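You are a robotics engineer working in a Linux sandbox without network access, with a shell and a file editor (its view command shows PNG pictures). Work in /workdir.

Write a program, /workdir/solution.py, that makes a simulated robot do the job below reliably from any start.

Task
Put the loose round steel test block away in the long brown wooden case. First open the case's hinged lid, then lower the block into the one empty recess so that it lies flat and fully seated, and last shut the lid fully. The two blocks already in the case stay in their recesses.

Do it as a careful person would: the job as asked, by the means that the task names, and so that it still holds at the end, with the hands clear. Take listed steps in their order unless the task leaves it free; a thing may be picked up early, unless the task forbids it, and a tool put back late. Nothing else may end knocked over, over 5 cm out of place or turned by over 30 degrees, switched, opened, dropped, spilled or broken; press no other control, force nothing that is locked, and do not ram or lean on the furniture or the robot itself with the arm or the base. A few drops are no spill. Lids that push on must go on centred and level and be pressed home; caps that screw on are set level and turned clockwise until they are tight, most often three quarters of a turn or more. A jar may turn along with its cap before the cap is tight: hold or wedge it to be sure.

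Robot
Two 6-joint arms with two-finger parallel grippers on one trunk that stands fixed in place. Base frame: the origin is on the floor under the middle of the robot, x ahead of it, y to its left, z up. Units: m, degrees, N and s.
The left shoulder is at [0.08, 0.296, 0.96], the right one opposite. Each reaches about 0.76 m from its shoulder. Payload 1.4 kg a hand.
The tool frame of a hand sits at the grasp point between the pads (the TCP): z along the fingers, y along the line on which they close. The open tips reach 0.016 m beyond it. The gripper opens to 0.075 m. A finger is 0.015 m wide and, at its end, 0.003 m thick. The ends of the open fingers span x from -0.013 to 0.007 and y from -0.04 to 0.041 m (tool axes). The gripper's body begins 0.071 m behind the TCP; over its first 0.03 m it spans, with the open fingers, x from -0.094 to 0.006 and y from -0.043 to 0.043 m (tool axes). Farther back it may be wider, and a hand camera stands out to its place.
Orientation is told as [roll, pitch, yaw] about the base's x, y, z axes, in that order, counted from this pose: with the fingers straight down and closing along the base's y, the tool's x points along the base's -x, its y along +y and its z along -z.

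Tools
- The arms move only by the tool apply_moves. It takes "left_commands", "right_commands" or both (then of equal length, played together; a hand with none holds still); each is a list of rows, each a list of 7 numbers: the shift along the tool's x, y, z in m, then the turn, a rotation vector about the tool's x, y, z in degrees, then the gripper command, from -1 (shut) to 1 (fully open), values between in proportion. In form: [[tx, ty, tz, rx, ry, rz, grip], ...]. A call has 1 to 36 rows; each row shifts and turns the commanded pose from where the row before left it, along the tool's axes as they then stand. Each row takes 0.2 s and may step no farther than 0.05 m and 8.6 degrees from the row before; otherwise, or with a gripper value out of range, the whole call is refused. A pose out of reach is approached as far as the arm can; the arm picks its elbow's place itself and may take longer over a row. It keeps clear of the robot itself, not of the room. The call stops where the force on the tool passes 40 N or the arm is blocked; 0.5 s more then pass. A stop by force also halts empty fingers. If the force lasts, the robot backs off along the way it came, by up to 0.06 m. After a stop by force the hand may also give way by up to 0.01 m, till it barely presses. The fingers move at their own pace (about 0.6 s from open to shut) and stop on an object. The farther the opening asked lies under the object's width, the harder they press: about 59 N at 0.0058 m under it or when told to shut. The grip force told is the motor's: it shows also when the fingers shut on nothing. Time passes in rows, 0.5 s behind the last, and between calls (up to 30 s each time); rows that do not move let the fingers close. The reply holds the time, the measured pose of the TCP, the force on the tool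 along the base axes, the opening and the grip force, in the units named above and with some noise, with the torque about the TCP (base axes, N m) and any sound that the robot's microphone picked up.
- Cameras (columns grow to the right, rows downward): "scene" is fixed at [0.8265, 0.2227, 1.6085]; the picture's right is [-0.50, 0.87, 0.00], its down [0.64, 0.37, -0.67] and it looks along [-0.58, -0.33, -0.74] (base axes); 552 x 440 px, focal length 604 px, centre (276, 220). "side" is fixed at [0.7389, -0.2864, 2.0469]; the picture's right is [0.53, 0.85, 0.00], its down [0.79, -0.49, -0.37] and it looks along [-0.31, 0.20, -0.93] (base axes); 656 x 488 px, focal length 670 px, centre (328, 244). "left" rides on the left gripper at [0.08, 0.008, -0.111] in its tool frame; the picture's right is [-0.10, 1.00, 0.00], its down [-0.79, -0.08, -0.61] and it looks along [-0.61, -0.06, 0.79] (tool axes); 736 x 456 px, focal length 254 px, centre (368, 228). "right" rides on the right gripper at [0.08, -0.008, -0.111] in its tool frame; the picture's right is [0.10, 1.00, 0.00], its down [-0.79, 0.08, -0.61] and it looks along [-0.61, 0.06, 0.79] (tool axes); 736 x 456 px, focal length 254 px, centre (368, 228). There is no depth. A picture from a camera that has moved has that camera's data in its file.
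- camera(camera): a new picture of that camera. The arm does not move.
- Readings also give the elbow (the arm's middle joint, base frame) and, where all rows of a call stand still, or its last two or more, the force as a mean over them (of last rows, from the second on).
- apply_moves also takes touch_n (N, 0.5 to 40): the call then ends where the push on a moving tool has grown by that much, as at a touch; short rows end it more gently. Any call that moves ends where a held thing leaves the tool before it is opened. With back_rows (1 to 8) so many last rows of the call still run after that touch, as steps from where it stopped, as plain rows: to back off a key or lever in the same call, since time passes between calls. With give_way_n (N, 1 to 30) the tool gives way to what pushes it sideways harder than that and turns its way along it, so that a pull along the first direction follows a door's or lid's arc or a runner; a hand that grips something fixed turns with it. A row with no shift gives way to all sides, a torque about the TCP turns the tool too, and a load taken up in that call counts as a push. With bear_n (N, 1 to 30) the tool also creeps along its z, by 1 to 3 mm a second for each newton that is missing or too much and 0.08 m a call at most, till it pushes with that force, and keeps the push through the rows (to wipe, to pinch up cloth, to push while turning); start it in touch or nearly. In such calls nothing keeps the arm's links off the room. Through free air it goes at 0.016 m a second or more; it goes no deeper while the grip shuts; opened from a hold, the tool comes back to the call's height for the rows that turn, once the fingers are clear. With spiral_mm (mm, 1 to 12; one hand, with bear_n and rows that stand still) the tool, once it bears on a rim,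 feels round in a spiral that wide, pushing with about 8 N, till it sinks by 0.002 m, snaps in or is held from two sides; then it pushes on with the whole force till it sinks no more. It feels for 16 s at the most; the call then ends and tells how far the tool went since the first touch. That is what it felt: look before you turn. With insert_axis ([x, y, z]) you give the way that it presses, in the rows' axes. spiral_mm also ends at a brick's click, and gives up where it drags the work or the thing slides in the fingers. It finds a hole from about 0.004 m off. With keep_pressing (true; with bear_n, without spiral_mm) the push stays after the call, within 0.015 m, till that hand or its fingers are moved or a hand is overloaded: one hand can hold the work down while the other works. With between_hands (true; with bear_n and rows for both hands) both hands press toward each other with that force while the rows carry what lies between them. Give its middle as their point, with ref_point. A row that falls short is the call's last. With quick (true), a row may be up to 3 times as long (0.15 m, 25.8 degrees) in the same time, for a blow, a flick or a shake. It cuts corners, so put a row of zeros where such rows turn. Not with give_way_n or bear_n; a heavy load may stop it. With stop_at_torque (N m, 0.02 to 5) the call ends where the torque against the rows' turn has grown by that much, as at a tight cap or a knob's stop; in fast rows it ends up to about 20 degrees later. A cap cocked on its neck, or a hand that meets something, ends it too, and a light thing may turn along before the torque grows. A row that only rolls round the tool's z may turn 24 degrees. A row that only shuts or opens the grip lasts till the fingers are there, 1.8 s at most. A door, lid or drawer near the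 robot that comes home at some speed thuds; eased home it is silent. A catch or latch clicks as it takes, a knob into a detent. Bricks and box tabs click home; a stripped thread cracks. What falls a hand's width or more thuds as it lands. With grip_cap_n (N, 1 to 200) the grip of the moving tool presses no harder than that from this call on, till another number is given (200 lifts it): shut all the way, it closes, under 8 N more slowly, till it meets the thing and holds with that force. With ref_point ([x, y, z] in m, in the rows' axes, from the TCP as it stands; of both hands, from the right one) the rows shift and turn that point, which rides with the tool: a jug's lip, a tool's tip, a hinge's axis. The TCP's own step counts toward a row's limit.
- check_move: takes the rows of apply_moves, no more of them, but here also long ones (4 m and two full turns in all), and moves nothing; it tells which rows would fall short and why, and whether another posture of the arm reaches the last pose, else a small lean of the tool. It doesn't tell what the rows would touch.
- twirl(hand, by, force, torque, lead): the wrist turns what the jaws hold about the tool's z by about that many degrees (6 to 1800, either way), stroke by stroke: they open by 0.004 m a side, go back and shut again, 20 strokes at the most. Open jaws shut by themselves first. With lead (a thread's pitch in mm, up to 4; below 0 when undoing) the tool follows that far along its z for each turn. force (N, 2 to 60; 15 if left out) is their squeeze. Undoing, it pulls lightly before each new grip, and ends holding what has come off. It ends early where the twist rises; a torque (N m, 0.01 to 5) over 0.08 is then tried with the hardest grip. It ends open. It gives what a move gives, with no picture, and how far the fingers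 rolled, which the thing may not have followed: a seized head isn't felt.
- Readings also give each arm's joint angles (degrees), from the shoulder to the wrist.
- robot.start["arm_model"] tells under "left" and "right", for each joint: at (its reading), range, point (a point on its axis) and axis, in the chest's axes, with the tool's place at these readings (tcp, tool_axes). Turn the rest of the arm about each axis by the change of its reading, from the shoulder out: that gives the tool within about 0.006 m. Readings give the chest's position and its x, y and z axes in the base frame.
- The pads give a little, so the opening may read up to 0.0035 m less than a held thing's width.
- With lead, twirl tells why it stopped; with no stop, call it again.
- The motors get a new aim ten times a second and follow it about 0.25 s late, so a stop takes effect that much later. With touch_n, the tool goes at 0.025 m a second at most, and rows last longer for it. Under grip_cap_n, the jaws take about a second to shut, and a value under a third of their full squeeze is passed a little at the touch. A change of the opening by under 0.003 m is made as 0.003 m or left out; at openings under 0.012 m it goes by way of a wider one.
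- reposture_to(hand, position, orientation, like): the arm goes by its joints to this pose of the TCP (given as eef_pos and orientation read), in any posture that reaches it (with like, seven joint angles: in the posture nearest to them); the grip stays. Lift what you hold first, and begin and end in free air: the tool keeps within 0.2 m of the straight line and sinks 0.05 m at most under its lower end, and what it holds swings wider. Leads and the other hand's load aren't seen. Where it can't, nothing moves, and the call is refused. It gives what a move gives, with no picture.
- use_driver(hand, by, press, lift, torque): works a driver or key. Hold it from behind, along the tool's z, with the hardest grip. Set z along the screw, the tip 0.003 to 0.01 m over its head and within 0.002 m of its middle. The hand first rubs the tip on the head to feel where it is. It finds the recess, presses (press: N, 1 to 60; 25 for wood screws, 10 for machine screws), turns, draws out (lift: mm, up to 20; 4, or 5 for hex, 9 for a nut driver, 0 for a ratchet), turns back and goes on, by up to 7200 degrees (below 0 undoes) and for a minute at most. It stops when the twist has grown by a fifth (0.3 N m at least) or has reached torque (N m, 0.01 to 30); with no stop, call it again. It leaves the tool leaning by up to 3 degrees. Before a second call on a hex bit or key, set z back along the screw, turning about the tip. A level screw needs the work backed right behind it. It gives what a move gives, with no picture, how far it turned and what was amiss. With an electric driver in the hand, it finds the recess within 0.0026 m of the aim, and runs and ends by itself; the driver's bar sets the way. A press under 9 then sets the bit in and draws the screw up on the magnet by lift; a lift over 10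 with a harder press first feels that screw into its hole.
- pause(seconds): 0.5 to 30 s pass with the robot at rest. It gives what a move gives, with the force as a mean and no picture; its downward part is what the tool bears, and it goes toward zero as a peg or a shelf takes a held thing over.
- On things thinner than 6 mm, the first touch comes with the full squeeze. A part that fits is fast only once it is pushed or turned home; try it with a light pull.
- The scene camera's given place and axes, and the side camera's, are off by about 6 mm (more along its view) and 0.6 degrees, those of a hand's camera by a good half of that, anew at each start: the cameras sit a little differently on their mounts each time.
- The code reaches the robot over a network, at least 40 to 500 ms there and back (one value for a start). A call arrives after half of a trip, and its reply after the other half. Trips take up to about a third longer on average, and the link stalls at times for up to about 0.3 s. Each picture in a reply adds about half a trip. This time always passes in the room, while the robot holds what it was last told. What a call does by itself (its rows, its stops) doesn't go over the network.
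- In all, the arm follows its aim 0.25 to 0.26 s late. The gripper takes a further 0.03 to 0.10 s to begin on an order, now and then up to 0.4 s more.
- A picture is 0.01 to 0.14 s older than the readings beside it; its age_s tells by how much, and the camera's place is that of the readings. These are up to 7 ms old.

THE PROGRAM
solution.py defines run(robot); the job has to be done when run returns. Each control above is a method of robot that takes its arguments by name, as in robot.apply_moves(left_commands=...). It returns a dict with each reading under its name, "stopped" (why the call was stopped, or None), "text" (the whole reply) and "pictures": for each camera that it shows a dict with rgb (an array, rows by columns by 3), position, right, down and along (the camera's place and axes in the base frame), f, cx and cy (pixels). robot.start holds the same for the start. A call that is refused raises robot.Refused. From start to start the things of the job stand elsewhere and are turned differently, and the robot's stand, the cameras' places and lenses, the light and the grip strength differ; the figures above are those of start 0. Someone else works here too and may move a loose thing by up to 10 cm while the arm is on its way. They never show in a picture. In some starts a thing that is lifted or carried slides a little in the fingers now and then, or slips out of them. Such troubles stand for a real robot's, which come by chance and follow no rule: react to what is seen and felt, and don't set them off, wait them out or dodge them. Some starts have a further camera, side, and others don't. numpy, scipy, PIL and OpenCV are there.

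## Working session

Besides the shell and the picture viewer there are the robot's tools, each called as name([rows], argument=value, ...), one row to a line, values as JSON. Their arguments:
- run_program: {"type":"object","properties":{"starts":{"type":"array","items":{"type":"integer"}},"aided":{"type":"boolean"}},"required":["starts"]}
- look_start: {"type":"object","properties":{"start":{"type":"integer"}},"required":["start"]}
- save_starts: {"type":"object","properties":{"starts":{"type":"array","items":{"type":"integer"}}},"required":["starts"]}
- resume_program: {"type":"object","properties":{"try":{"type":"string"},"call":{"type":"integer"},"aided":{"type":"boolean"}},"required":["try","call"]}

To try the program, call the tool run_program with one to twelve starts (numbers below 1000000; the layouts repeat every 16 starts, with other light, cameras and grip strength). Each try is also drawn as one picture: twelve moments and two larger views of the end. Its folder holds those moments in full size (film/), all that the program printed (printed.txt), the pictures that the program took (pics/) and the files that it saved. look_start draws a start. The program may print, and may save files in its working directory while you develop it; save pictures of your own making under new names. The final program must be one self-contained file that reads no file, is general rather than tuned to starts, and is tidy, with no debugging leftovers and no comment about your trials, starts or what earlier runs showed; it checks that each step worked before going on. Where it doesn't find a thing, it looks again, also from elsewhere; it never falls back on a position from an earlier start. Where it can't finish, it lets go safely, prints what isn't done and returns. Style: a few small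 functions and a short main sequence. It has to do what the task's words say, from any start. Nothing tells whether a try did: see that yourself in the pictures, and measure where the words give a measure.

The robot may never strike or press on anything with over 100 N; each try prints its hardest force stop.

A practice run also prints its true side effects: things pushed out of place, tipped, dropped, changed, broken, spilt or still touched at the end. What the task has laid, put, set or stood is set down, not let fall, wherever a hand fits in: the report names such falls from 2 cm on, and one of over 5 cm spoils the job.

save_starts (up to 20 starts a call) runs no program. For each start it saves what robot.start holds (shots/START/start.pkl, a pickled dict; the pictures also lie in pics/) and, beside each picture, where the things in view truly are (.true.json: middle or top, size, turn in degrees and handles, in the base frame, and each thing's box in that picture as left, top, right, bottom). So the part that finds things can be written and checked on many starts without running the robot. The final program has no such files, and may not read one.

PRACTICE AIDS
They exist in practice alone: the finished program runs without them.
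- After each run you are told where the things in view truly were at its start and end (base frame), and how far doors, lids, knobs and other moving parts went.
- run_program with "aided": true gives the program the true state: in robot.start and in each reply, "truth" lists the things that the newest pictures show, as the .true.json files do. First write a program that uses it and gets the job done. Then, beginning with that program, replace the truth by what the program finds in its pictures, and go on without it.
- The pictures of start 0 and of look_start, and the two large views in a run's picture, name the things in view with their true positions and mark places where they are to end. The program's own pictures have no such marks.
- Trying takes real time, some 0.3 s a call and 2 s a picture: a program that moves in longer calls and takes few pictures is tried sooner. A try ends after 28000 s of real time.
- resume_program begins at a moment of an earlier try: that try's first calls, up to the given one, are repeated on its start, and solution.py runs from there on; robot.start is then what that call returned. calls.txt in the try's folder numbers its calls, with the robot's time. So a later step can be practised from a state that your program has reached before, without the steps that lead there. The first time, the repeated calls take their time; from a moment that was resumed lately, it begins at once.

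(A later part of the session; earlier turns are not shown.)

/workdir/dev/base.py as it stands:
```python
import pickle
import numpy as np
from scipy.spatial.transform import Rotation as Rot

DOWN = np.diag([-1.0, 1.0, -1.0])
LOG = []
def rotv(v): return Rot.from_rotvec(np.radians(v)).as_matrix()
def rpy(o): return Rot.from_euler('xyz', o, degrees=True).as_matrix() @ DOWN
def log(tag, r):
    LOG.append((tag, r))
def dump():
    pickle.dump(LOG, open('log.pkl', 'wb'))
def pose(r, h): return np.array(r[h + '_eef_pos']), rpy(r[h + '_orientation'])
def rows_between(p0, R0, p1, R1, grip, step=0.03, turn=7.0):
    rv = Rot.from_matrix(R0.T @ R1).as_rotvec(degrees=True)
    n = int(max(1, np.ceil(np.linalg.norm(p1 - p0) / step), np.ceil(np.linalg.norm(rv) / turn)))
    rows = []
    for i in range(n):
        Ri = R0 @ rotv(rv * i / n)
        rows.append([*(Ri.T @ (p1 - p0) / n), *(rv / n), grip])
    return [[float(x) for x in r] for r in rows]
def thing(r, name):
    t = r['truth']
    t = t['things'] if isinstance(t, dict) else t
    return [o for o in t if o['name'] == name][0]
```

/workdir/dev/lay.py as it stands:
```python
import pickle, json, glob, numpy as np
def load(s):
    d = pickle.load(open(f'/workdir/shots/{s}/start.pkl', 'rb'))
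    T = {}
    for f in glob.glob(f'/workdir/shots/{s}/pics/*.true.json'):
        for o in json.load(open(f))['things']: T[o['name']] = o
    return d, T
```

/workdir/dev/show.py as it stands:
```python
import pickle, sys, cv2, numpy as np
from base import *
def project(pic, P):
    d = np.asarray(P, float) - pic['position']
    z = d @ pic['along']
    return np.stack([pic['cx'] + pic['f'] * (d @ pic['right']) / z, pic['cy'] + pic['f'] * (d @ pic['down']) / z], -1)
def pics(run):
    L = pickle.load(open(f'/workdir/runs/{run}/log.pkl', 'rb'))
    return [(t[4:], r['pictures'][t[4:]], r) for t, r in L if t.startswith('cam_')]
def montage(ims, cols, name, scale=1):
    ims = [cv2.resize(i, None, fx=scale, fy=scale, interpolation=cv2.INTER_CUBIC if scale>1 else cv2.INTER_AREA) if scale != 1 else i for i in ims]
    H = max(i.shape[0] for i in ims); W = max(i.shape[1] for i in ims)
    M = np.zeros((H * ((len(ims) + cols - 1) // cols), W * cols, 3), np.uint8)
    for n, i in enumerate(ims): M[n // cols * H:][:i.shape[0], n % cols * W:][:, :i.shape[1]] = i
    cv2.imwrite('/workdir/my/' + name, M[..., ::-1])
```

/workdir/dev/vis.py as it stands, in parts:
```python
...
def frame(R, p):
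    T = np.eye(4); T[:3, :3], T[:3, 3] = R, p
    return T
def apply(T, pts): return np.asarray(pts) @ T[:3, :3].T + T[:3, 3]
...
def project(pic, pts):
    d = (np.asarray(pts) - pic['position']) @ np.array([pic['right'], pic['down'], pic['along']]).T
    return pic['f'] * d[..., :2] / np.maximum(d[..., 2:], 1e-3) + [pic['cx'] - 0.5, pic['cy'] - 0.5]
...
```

```bash
cd /workdir/dev; for r in 002_start1 003_start7 004_start7 005_start7 006_start2; do echo $r; ls ../runs/$r/pics | grep png | tr '\n' ' '; echo; done; python3 -c "
from lay import *
for s in range(16):
    d,T=load(s)
    print(s, T.get('load lever',{}).get('pivot'), d['left_eef_pos'], d['left_orientation'], d['right_eef_pos'], d['right_orientation'], list(d['pictures']))
d,T=load(0)
import pprint; pprint.pprint(d['arm_model']['right'],width=200)
"
```

```text
002_start1
000_left.png 000_right.png 000_scene.png 000_side.png 005_right.png 
003_start7
000_left.png 000_right.png 000_scene.png 000_side.png 002_right.png 004_right.png 008_right.png 009_scene.png 010_side.png 012_right.png 014_right.png 015_scene.png 016_side.png 018_right.png 
004_start7
000_left.png 000_right.png 000_scene.png 000_side.png 004_right.png 006_right.png 008_right.png 011_right.png 014_right.png 016_right.png 018_right.png 022_right.png 024_right.png 026_right.png 030_right.png 032_right.png 033_scene.png 034_side.png 036_right.png 037_scene.png 038_side.png 040_scene.png 041_side.png 
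005_start7
000_left.png 000_right.png 000_scene.png 000_side.png 010_right.png 013_right.png 015_right.png 017_right.png 020_right.png 022_right.png 024_right.png 028_right.png 030_right.png 032_right.png 036_right.png 038_right.png 039_scene.png 040_side.png 042_right.png 043_scene.png 044_side.png 046_scene.png 047_side.png 
006_start2
000_left.png 000_right.png 000_scene.png 000_side.png 005_left.png 007_left.png 010_left.png 013_left.png 015_left.png 018_left.png 020_left.png 023_left.png 024_scene.png 025_side.png 
0 [0.49, 0.285, 0.9] [0.3003, 0.2461, 1.0301] [0.3, -0.4, 0.0] [0.2995, -0.2561, 1.0294] [0.4, -0.2, 0.0] ['scene', 'right', 'left', 'side']
1 [0.49, 0.285, 0.9] [0.2985, 0.2435, 1.0301] [-0.4, 0.1, 0.0] [0.2862, -0.1696, 1.0297] [0.5, -0.1, 0.2] ['scene', 'right', 'left', 'side']
2 None [0.256, 0.0864, 1.0282] [0.1, 0.8, -0.2] [0.27, -0.1936, 1.0287] [0.3, 0.4, 0.3] ['scene', 'right', 'left', 'side']
3 [0.49, 0.185, 0.9] [0.2507, 0.1072, 1.0298] [-0.6, 0.1, 0.0] [0.2532, -0.1008, 1.0294] [-0.6, 0.2, 0.2] ['scene', 'right', 'left', 'side']
4 [0.49, 0.335, 0.9] [0.3191, 0.2337, 1.0295] [0.2, -0.3, 0.0] [0.3941, -0.3001, 0.8845] [-0.4, 0.7, 0.4] ['scene', 'right', 'left', 'side']
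5 [0.54, 0.235, 0.9] [0.2563, 0.0971, 1.03] [-0.2, -0.5, -0.2] [0.2475, -0.1166, 1.0295] [0.0, -0.3, 0.1] ['scene', 'right', 'left', 'side']
6 [0.54, 0.235, 0.9] [0.2994, 0.246, 1.0285] [0.3, -0.1, 0.0] [0.2964, -0.1504, 1.0294] [0.5, 0.0, 0.1] ['scene', 'right', 'left', 'side']
7 [0.49, 0.235, 0.9] [0.2365, 0.4618, 1.0339] [0.2, 0.2, 0.4] [0.283, -0.336, 1.0292] [0.2, -0.1, 0.5] ['scene', 'right', 'left', 'side']
8 [0.49, 0.285, 0.9] [0.2992, 0.2453, 1.0284] [0.0, 0.0, 0.0] [0.2837, -0.176, 1.0294] [0.0, -0.2, 0.2] ['scene', 'right', 'left', 'side']
9 [0.49, 0.285, 0.9] [0.2985, 0.246, 1.0296] [0.3, 0.1, -0.1] [0.293, -0.2634, 1.0295] [0.5, -0.1, -0.1] ['scene', 'right', 'left', 'side']
10 [0.54, 0.235, 0.9] [0.2996, 0.2455, 1.0287] [0.1, -0.3, 0.1] [0.2873, -0.1684, 1.0293] [0.4, 0.0, 0.1] ['scene', 'right', 'left', 'side']
11 [0.49, 0.285, 0.9] [0.3009, 0.146, 1.0286] [0.0, -0.5, -0.2] [0.3938, -0.3004, 0.8841] [0.4, 0.8, 0.1] ['scene', 'right', 'left', 'side']
12 [0.49, 0.185, 0.9] [0.2599, 0.0876, 1.0285] [0.0, -0.6, -0.2] [0.2495, -0.112, 1.0294] [-0.2, -0.1, 0.1] ['scene', 'right', 'left', 'side']
13 [0.49, 0.285, 0.9] [0.2996, 0.2443, 1.0286] [-0.3, -0.2, 0.0] [0.2852, -0.1738, 1.0292] [-0.3, 0.0, 0.2] ['scene', 'right', 'left', 'side']
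14 [0.54, 0.335, 0.9] [0.296, 0.1545, 1.0296] [-0.4, 0.0, 0.0] [0.2498, -0.1124, 1.0293] [0.0, -0.3, 0.1] ['scene', 'right', 'left', 'side']
15 [0.49, 0.285, 0.9] [0.2496, 0.1099, 1.0292] [-0.3, 0.2, -0.1] [0.2514, -0.1087, 1.0287] [-0.4, -0.2, 0.2] ['scene', 'right', 'left', 'side']
{'at': [8.58, 3.92, 0.0, 89.24, 86.59, 89.59, 8.59],
 'axis': [[0.0, 0.0, 1.0], [-0.1492, 0.9888, 0.0], [0.0, 0.0, 0.0], [-0.1492, 0.9888, 0.0], [-0.1492, 0.9888, 0.0], [-0.9888, -0.1492, -0.0044], [0.0033, 0.0078, -1.0]],
 'point': [[0.06, -0.3, -0.0409], [0.0798, -0.297, 0.0], [0.0798, -0.297, 0.0], [0.0976, -0.2943, 0.2634], [0.3428, -0.2573, 0.3098], [0.3822, -0.2514, 0.236], [0.3432, -0.257, 0.2005]],
 'range': [[-148.0, 173.0], [-88.0, 118.0], [0.0, 0.0], [2.0, 175.0], [-88.0, 88.0], [2.0, 178.0], [-118.0, 118.0]],
 'slides': [False, False, False, False, False, False, False],
 'tcp': [0.2997, -0.256, 0.0693],
 'tool_axes': [[-1.0, 0.0002, -0.0033], [0.0002, 1.0, 0.0078], [0.0033, 0.0078, -1.0]]}
```

```bash
cd /workdir/dev; python3 -c "
from show import *
from PIL import Image
ims=[np.array(Image.open('../runs/005_start7/pics/'+n+'.png').convert('RGB')) for n in ['020_right','036_right','042_right','043_scene','044_side','046_scene']]
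montage(ims,3,'a.png',0.85)
ims=[np.array(Image.open('../runs/006_start2/pics/'+n+'.png').convert('RGB')) for n in ['005_left','007_left','010_left','013_left','015_left','018_left','020_left','023_left']]
montage(ims,3,'zoom.png',0.8)
"
```

```text
(no output)
```

View /workdir/my/a.png

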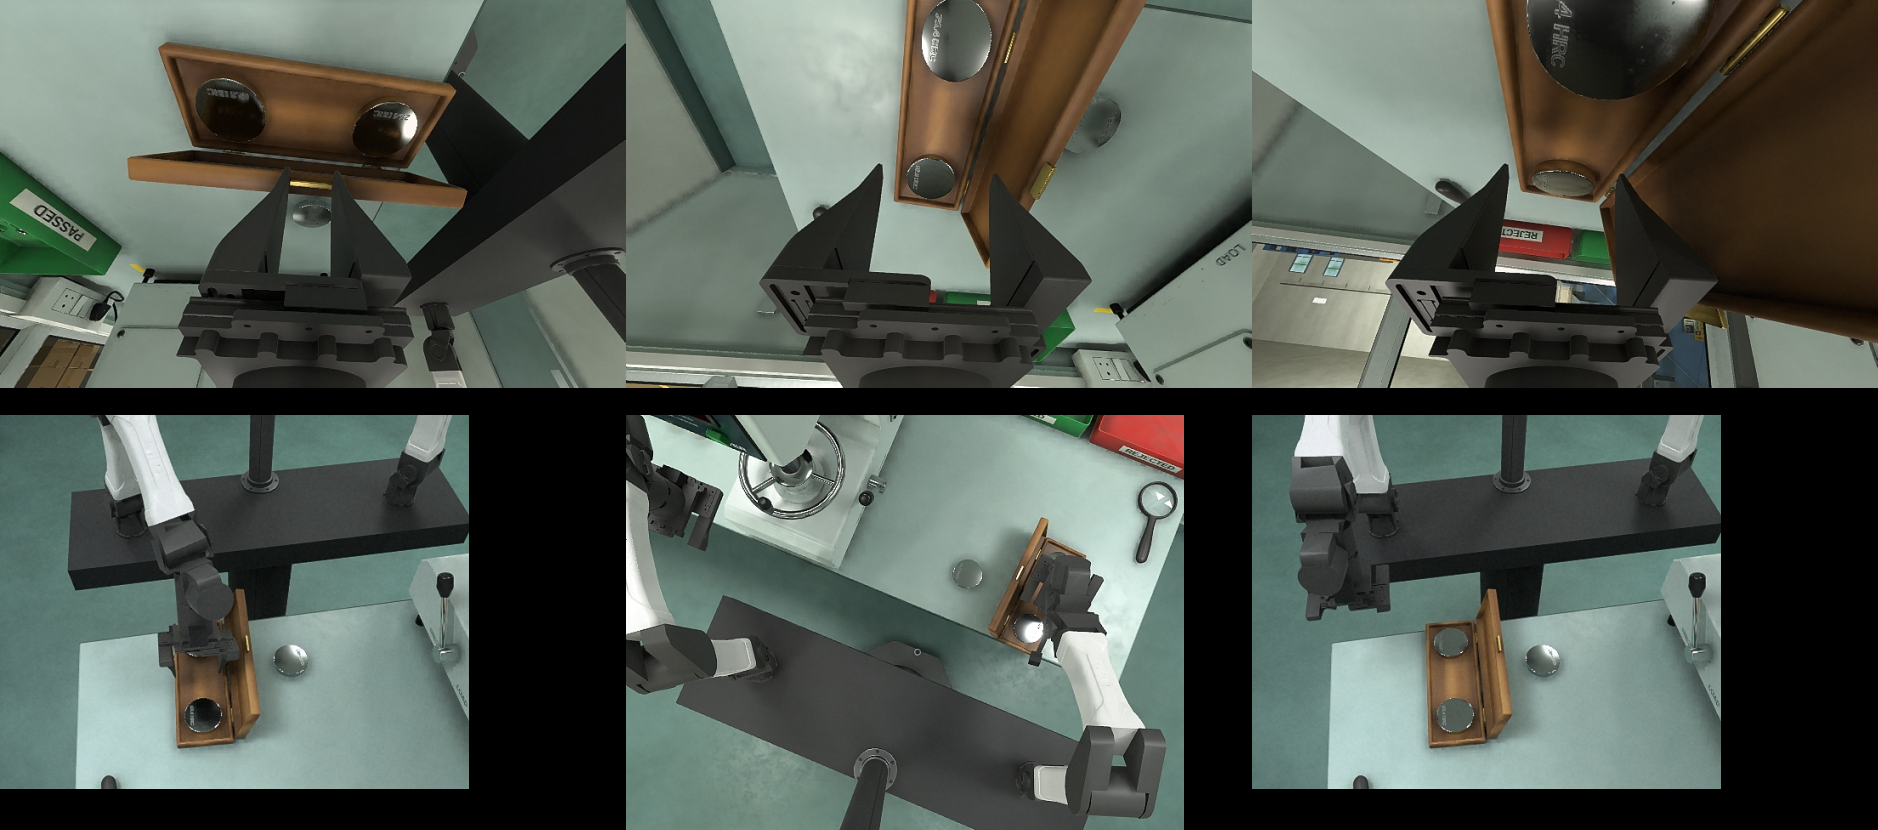

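View /workdir/my/all_left.png

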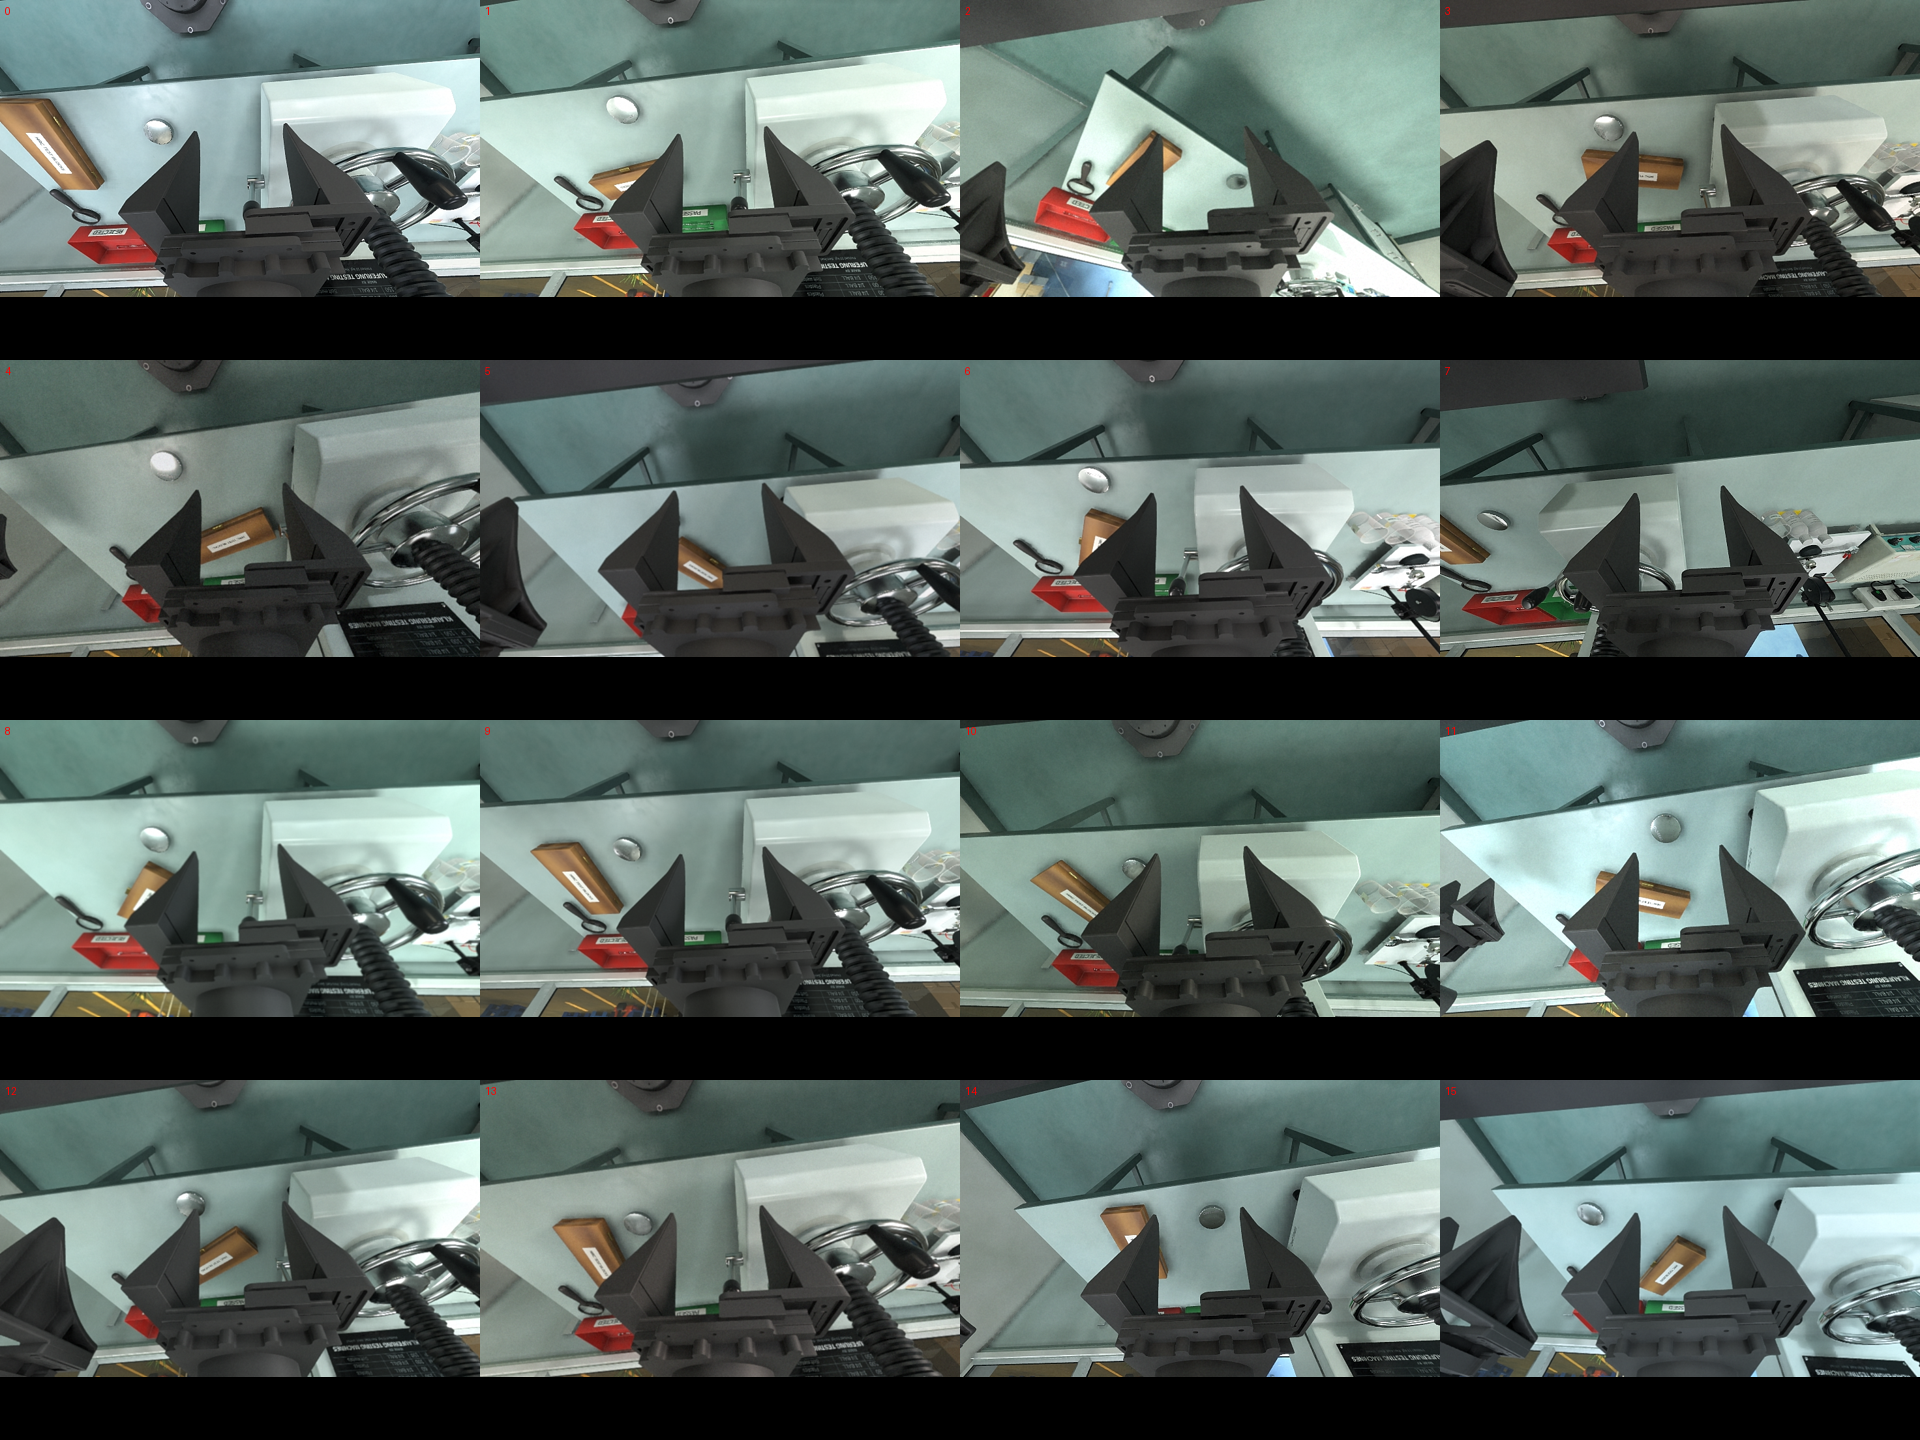

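```bash
cd /workdir/dev; cat > t_boxes.py <<'EOF'
from vis import *
from lay import load
from show import montage
import itertools, sys
TESTER = [([-0.16, 0, 0.8], [0.36, 0.23, 0.95]), ([0.07, 0, 0.8], [0.36, 0.23, 1.5]), ([-0.13, 0.0, 1.25], [0.36, 0.23, 1.5]),
  ([-0.162, 0.015, 0.95], [0.04, 0.215, 1.015]), ([-0.163, 0.103, 1.0], [-0.139, 0.127, 1.08]), ([-0.1, 0.077, 1.0], [-0.024, 0.153, 1.14]),
  ([-0.08, -0.046, 0.96], [-0.03, -0.014, 1.03]), ([-0.05, -0.042, 0.885], [0.016, 0, 0.97])]
PLATE = ([-0.08, -0.37, 0.8], [0.13, 0.37, 0.86])
def draw(im, pic, T, lo, hi, col, k):
    C = np.array(list(itertools.product(*zip(lo, hi))))
    for i, j in itertools.combinations(range(8), 2):
        if bin(i ^ j).count('1') == 1:
            P = apply(T, np.linspace(C[i], C[j], 20))
            ok = (P - pic['position']) @ pic['along'] > 0.03
            px = (project(pic, P[ok]) + 0.5) * k
            if len(px) > 1: cv2.polylines(im, [np.int32(px)], False, col, 1, cv2.LINE_AA)
if __name__ == '__main__':
  ims = []
  for s, c in [(8, 'scene'), (6, 'scene'), (5, 'side'), (7, 'side'), (12, 'scene'), (9, 'left')]:
    d, T = load(s); pic = d['pictures'][c]; k = 1.4
    im = cv2.resize(pic['rgb'], None, fx=k, fy=k)
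    F = frame(np.eye(3), [*T['load lever']['pivot'][:2], 0])
    for lo, hi in TESTER: draw(im, pic, F, lo, hi, (255, 0, 0), k)
    draw(im, pic, np.eye(4), *PLATE, (255, 255, 0), k)
    draw(im, pic, F, [-0.19, -0.65, 0.8], [0.5, 0.6, 0.8], (0, 0, 255), k)
    ims.append(im)
  montage(ims, 2, 'a.png')
EOF
python3 t_boxes.py
```

```text
(no output)
```

View /workdir/my/a.png

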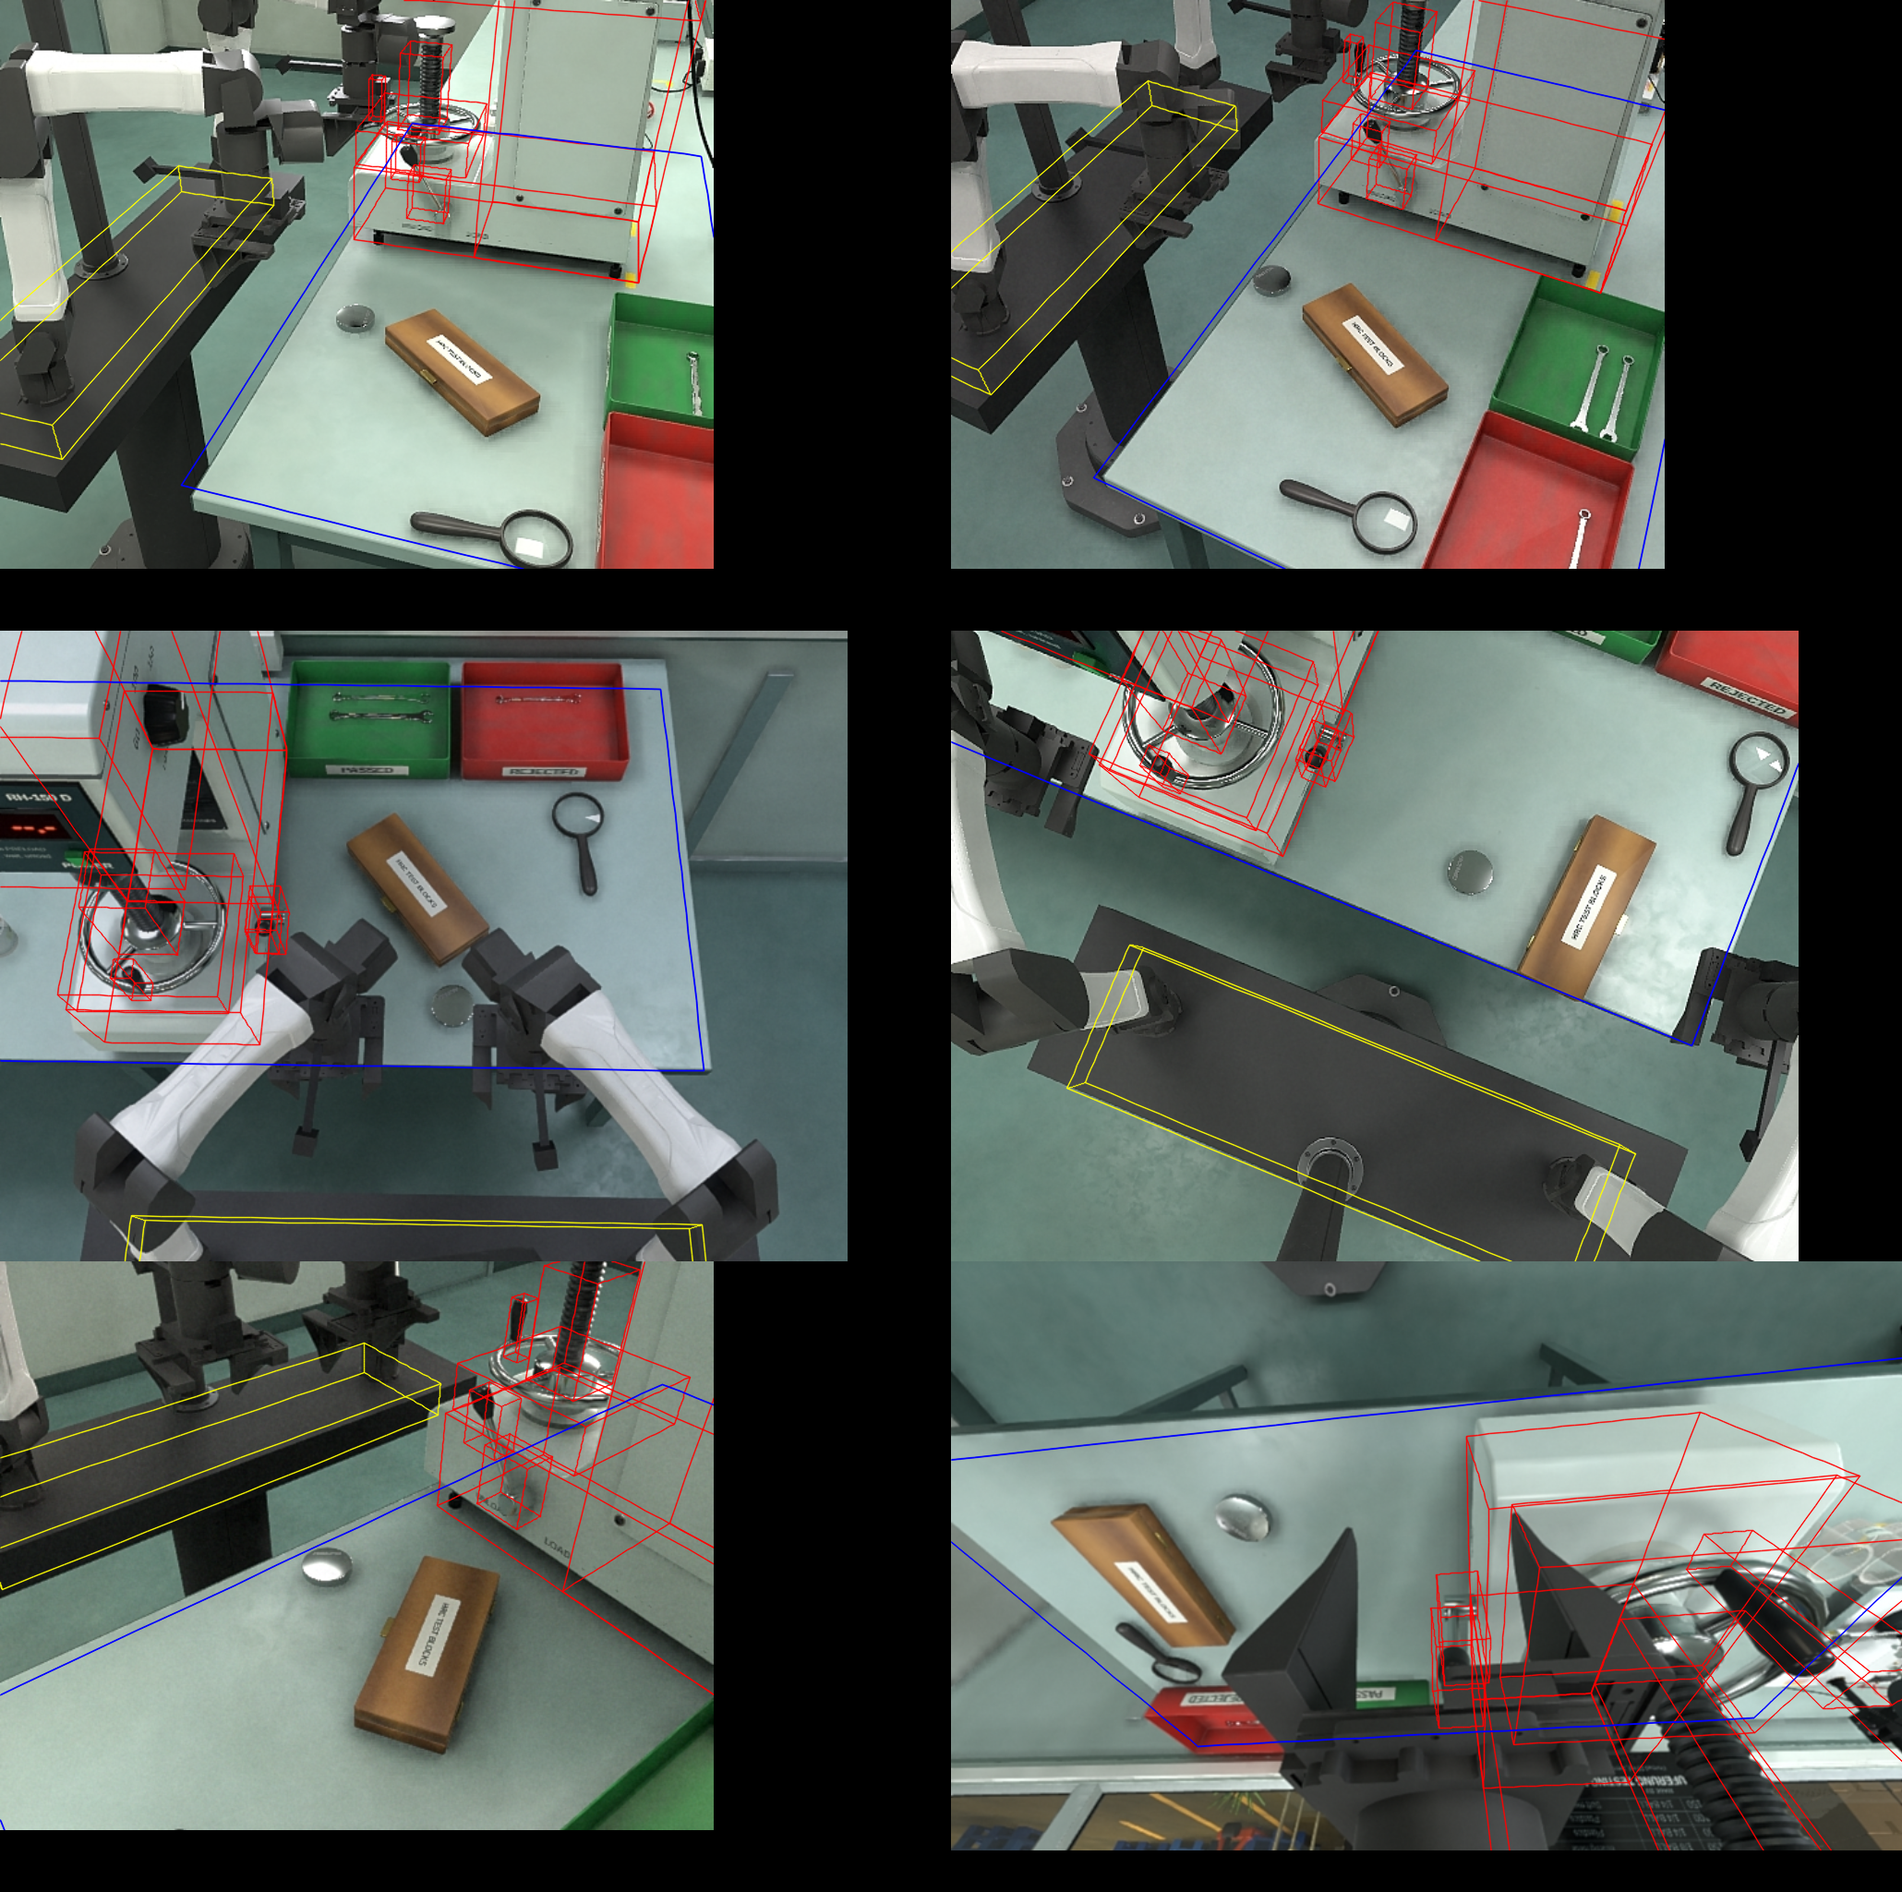

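```bash
mkdir -p /workdir/src && cd /workdir/src && cat > p0_head.py <<'EOF'
"""Open the wooden case, seat the loose test block in it and shut the lid.

Poses are 4x4 matrices; lengths are in metres and angles in degrees. The case's frame
lies on the bench under its middle, with x along the case and y toward the hinge.
"""
import cv2
import numpy as np
from numpy.linalg import inv, norm
from scipy.spatial.transform import Rotation

BENCH = 0.8
UP = np.array([0.0, 0.0, 1.0])

# The case and the block.
BASE = np.array([[-0.125, -0.048, 0.0], [0.125, 0.048, 0.016]])
LID = np.array([[-0.125, -0.048, 0.016], [0.125, 0.048, 0.0325]])
LABEL = np.array([[-0.06, -0.015, 0.0324], [0.06, 0.015, 0.0325]])
HINGE = np.array([0.0, 0.049, 0.016])
TAB = np.array([0.0, -0.058, 0.022])
TAB_WIDTH, OPEN = 0.03, 105.0
RECESSES = np.array([[0.0, 0.0, 0.007], [-0.075, 0.0, 0.007], [0.075, 0.0, 0.007]])
RADIUS, THICK = 0.032, 0.012

# Boxes round the hardness tester (from its lever's pivot) and round the robot's trunk.
TESTER = [([-0.178, 0, 0.8], [0.36, 0.23, 0.95]), ([0.07, 0, 0.8], [0.36, 0.23, 1.5]),
          ([-0.13, -0.01, 1.24], [0.36, 0.23, 1.5]), ([-0.16, 0.017, 0.9], [0.04, 0.213, 1.012]),
          ([-0.163, 0.103, 1.0], [-0.139, 0.127, 1.085]), ([-0.1, 0.077, 1.0], [-0.024, 0.153, 1.3]),
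          ([-0.08, -0.046, 0.96], [-0.03, -0.014, 1.03]), ([-0.05, -0.042, 0.885], [0.016, 0, 0.97])]
TRUNK = [([-0.1, -0.42, 0.0], [0.15, 0.42, 0.89]), ([-0.04, -0.04, 0.8], [0.04, 0.04, 2.0])]

# The hand.
SPAN = 0.075
PAD = np.array([-0.001, 0.0, 0.009])
DOWN = np.diag([-1.0, 1.0, -1.0])


class Trouble(Exception):
    """A step cannot be done as things stand."""


# ---------------------------------------------------------------- geometry

def unit(v):
    return v / norm(v, axis=-1, keepdims=True)


def dot(a, b):
    return np.sum(a * b, axis=-1)


def vector(*parts):
    return np.stack(np.broadcast_arrays(*parts), -1).astype(float)


def grid(*axes):
    return vector(*np.ix_(*axes)).reshape(-1, len(axes))


def spin(rotvec):
    flat = Rotation.from_rotvec(np.reshape(rotvec, (-1, 3)), degrees=True).as_matrix()
    return flat.reshape(np.shape(rotvec) + (3,))


def rotvec(T):
    return Rotation.from_matrix(T[:3, :3]).as_rotvec(degrees=True)


def turn(x=0.0, y=0.0, z=0.0):
    return spin(vector(0, 0, z)) @ spin(vector(0, y, 0)) @ spin(vector(x, 0, 0))


def frame(R=np.eye(3), at=np.zeros(3), anchor=np.zeros(3)):
    """The pose with axes R whose own point `anchor` lies at `at`."""
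    origin = at - np.einsum('...ij,...j', R, anchor)
    T = np.tile(np.eye(4), origin.shape[:-1] + (1, 1)) if origin.ndim > 1 else np.eye(4)
    T[..., :3, :3], T[..., :3, 3] = R, origin
    return T


def apply(T, points):
    points = np.asarray(points, float)
    moved = np.atleast_2d(points) @ np.swapaxes(T[..., :3, :3], -1, -2) + T[..., None, :3, 3]
    return moved[..., 0, :] if points.ndim == 1 else moved


def on_bench(x, y, yaw=0.0, height=BENCH):
    return frame(turn(z=yaw), vector(x, y, height))


def lid_frame(angle):
    return frame(turn(x=-np.asarray(angle)), HINGE, HINGE)


def box_distance(T, box, points):
    low, high = np.asarray(box)
    beyond = np.abs(apply(inv(T), points) - (low + high) / 2) - (high - low) / 2
    return norm(np.maximum(beyond, 0), axis=-1) + np.minimum(beyond.max(-1), 0)

EOF
cat > p1_chain.py <<'EOF'

# ---------------------------------------------------------------- the arms

class Chain:
    """Closed-form kinematics and the outer shape of one arm."""

    def __init__(self, start, side):
        model, used = start['arm_model'][side], [0, 1, 3, 4, 5, 6]
        chest = frame(np.array(start['chest axes']).T, np.array(start['chest position']))
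        self.at = np.array(model['at'])[used]
        self.low, self.high = np.array(model['range'])[used].T
        self.point = P = apply(chest, np.array(model['point'])[used])
        self.axis = A = unit(np.array(model['axis'])[used] @ chest[:3, :3].T)
        self.rest = chest @ frame(spin(rotvec(np.array(model['tool_axes']).T)), np.array(model['tcp']))
        wrist, ahead = P[5] + A[5] * dot(P[4] - P[5], A[5]), np.cross(A[1], UP)
        self.wrist = apply(inv(self.rest), wrist)
        self.shoulder = dot(P[1] - P[0], ahead)
        self.upper, self.fore = norm(P[2] - P[1]), norm(P[3] - P[2])
        self.neck = np.array([A[4], np.cross(A[4], A[1])]) @ (P[3] - wrist) * np.sign(A[4] @ ahead)
        self.sign = np.sign([A[0][2], 1, 1, 1, A[4] @ ahead, -A[5] @ self.rest[:3, 2]])
        self.zero = self.posture(self.rest)[0]

    def posture(self, T):
        """Raw joint angles for tool poses T, and points along the arm."""
        wrist, x, z = apply(T, self.wrist), T[..., :3, 0], T[..., :3, 2]
        ahead = unit((wrist - self.point[0]) * [1, 1, 0])
        across = np.cross(UP, ahead)
        roll = unit(np.cross(z, across))
        knuckle = wrist + self.neck[0] * roll + self.neck[1] * np.cross(roll, across)
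        shoulder = np.r_[self.point[0, :2], self.point[1, 2]] + self.shoulder * ahead

        def dip(v):
            return np.arctan2(-v[..., 2], dot(v, ahead))

        span = norm(knuckle - shoulder, axis=-1)
        bend = (span ** 2 + self.upper ** 2 - self.fore ** 2) / (2 * span * self.upper)
        lift = dip(knuckle - shoulder) - np.arccos(np.clip(bend, -1, 1))
        elbow = shoulder + self.upper * (np.cos(lift)[..., None] * ahead - np.sin(lift)[..., None] * UP)
        fore = dip(knuckle - elbow)
        raw = vector(np.arctan2(ahead[..., 1], ahead[..., 0]), lift, fore - lift, dip(roll) - fore,
                     np.arcsin(np.clip(dot(z, across), -1, 1)),
                     np.arctan2(dot(np.cross(roll, x), z), -dot(roll, x)))
        points = [*np.linspace(elbow, knuckle, 6), knuckle + 0.05 * roll, wrist + 0.04 * roll, wrist + 0.07 * roll]
        return np.degrees(raw), np.stack(points, -2)

    def joints(self, T):
        q = self.at + self.sign * (self.posture(T)[0] - self.zero)
        middle = (self.low + self.high) / 2
        return middle + (q - middle + 180) % 360 - 180

    def pose(self, q):
        T = np.eye(4)
        for axis, point, angle in zip(self.axis, self.point, (q - self.at).T):
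            T = T @ frame(spin(np.multiply.outer(angle, axis)), point, point)
        return T @ self.rest

    def balls(self, T, opening):
        """Centres and radii of balls that fill the hand and forearm."""
        finger = [(0.004, -0.004, 0.003), (-0.024, -0.004, 0.003), (0, -0.014, 0.006), (-0.028, -0.014, 0.006),
                  (-0.004, -0.029, 0.01), (-0.04, -0.029, 0.01)] + [(x, -0.049, 0.015) for x in (-0.009, -0.044, -0.079)]
        hand = [(x, side * (opening / 2 + r), z, r) for x, z, r in finger for side in (-1, 1)]
        hand += [(x, y, -0.072, 0.017) for x, y in grid([-0.009, -0.044, -0.079], [-0.03, 0, 0.03])]
        hand += [(-0.044, 0, z, 0.031) for z in (-0.11, -0.14, -0.17)]
        hand = np.array(hand + [(0.083, 0, -0.115, 0.02), (0.045, 0, -0.125, 0.01), (0.01, 0, -0.135, 0.01)])
        arm = self.posture(T)[1]
        return np.concatenate([apply(T, hand[:, :3]), arm], -2), np.r_[hand[:, 3], np.full(arm.shape[-2], 0.038)]

    def ease(self, T, boxes, opening=SPAN):
        """How freely poses T can be taken: 0 at a contact or a joint's limit, 1 with room to spare."""
        centres, radii = self.balls(T, opening)
        wanted = np.minimum(0.15 * norm(centres - apply(T, PAD)[..., None, :], axis=-1), 0.025)
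        q = self.joints(T)
        ease = np.minimum((q - self.low - [0, 0, 12, 0, 0, 0]) / [8, 8, 16, 8, 8, 8], (self.high - q) / 8).min(-1)
        for place, box in boxes:
            ease = np.minimum(ease, ((box_distance(place, box, centres) - radii) / wanted).min(-1))
        return ease

EOF
cat > t_balls.py <<'EOF'
import sys; sys.path.insert(0,'/workdir/dev')
exec(open('p0_head.py').read()+open('p1_chain.py').read())
from lay import load
from show import montage, project
from t_boxes import draw
import base
ims=[]
for s,c in [(8,'scene'),(14,'scene'),(5,'side'),(11,'side')]:
    d,T=load(s); pic=d['pictures'][c]; k=1.5
    im=cv2.resize(pic['rgb'],None,fx=k,fy=k)
    for side in ('left','right'):
        ch=Chain(d,side); p,R=base.pose(d,side); P=frame(R,p)
        print(np.round(ch.joints(P),1), d[side+'_joint angles'], np.abs(ch.pose(ch.joints(P))-P).max())
        C,r=ch.balls(P,0.075)
        for cc,rr in zip(C,r):
            z=(cc-pic['position'])@pic['along']
            cv2.circle(im,tuple(np.int32(project(pic,cc)*k)),int(rr/z*pic['f']*k),(255,0,0),1,cv2.LINE_AA)
    for b in TRUNK: draw(im,pic,np.eye(4),*b,(255,255,0),k)
    ims.append(im)
montage(ims,2,'a.png')
EOF
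python3 t_balls.py
```

```text
[10.9  4.4 89.  86.6 90.  10.9] [10.9, 4.4, 0.0, 89.0, 86.6, 90.0, 11.0] 6.573163181501671e-08
[25.   5.8 87.2 86.8 90.1 24.8] [25.0, 5.8, 0.0, 87.2, 86.8, 90.1, 24.8] 7.883367669813193e-08
[27.3 10.4 81.9 87.5 89.6 27.3] [27.3, 10.4, 0.0, 81.9, 87.5, 89.7, 27.3] 5.017067854565238e-08
[38.9  6.8 86.1 86.9 90.2 38.8] [38.9, 6.8, 0.0, 86.1, 86.9, 90.2, 38.8] 5.579679185352404e-08
[40.3  9.8 82.4 87.3 90.2 40.1] [40.3, 9.9, 0.0, 82.3, 87.3, 90.2, 40.1] 2.000449295103124e-08
[38.6  5.8 87.1 86.8 90.2 38.5] [38.5, 5.8, 0.0, 87.1, 86.8, 90.2, 38.4] 6.477984460830088e-08
[28.5 12.1 80.  87.5 90.2 28.3] [28.6, 12.0, 0.0, 80.0, 87.5, 90.3, 28.4] 3.906258310900772e-08
[-0.2 26.9 93.4 60.6 89.6 -0.3] [-0.2, 26.8, 0.0, 93.4, 60.5, 89.6, -0.3] 8.490237856338678e-08
```

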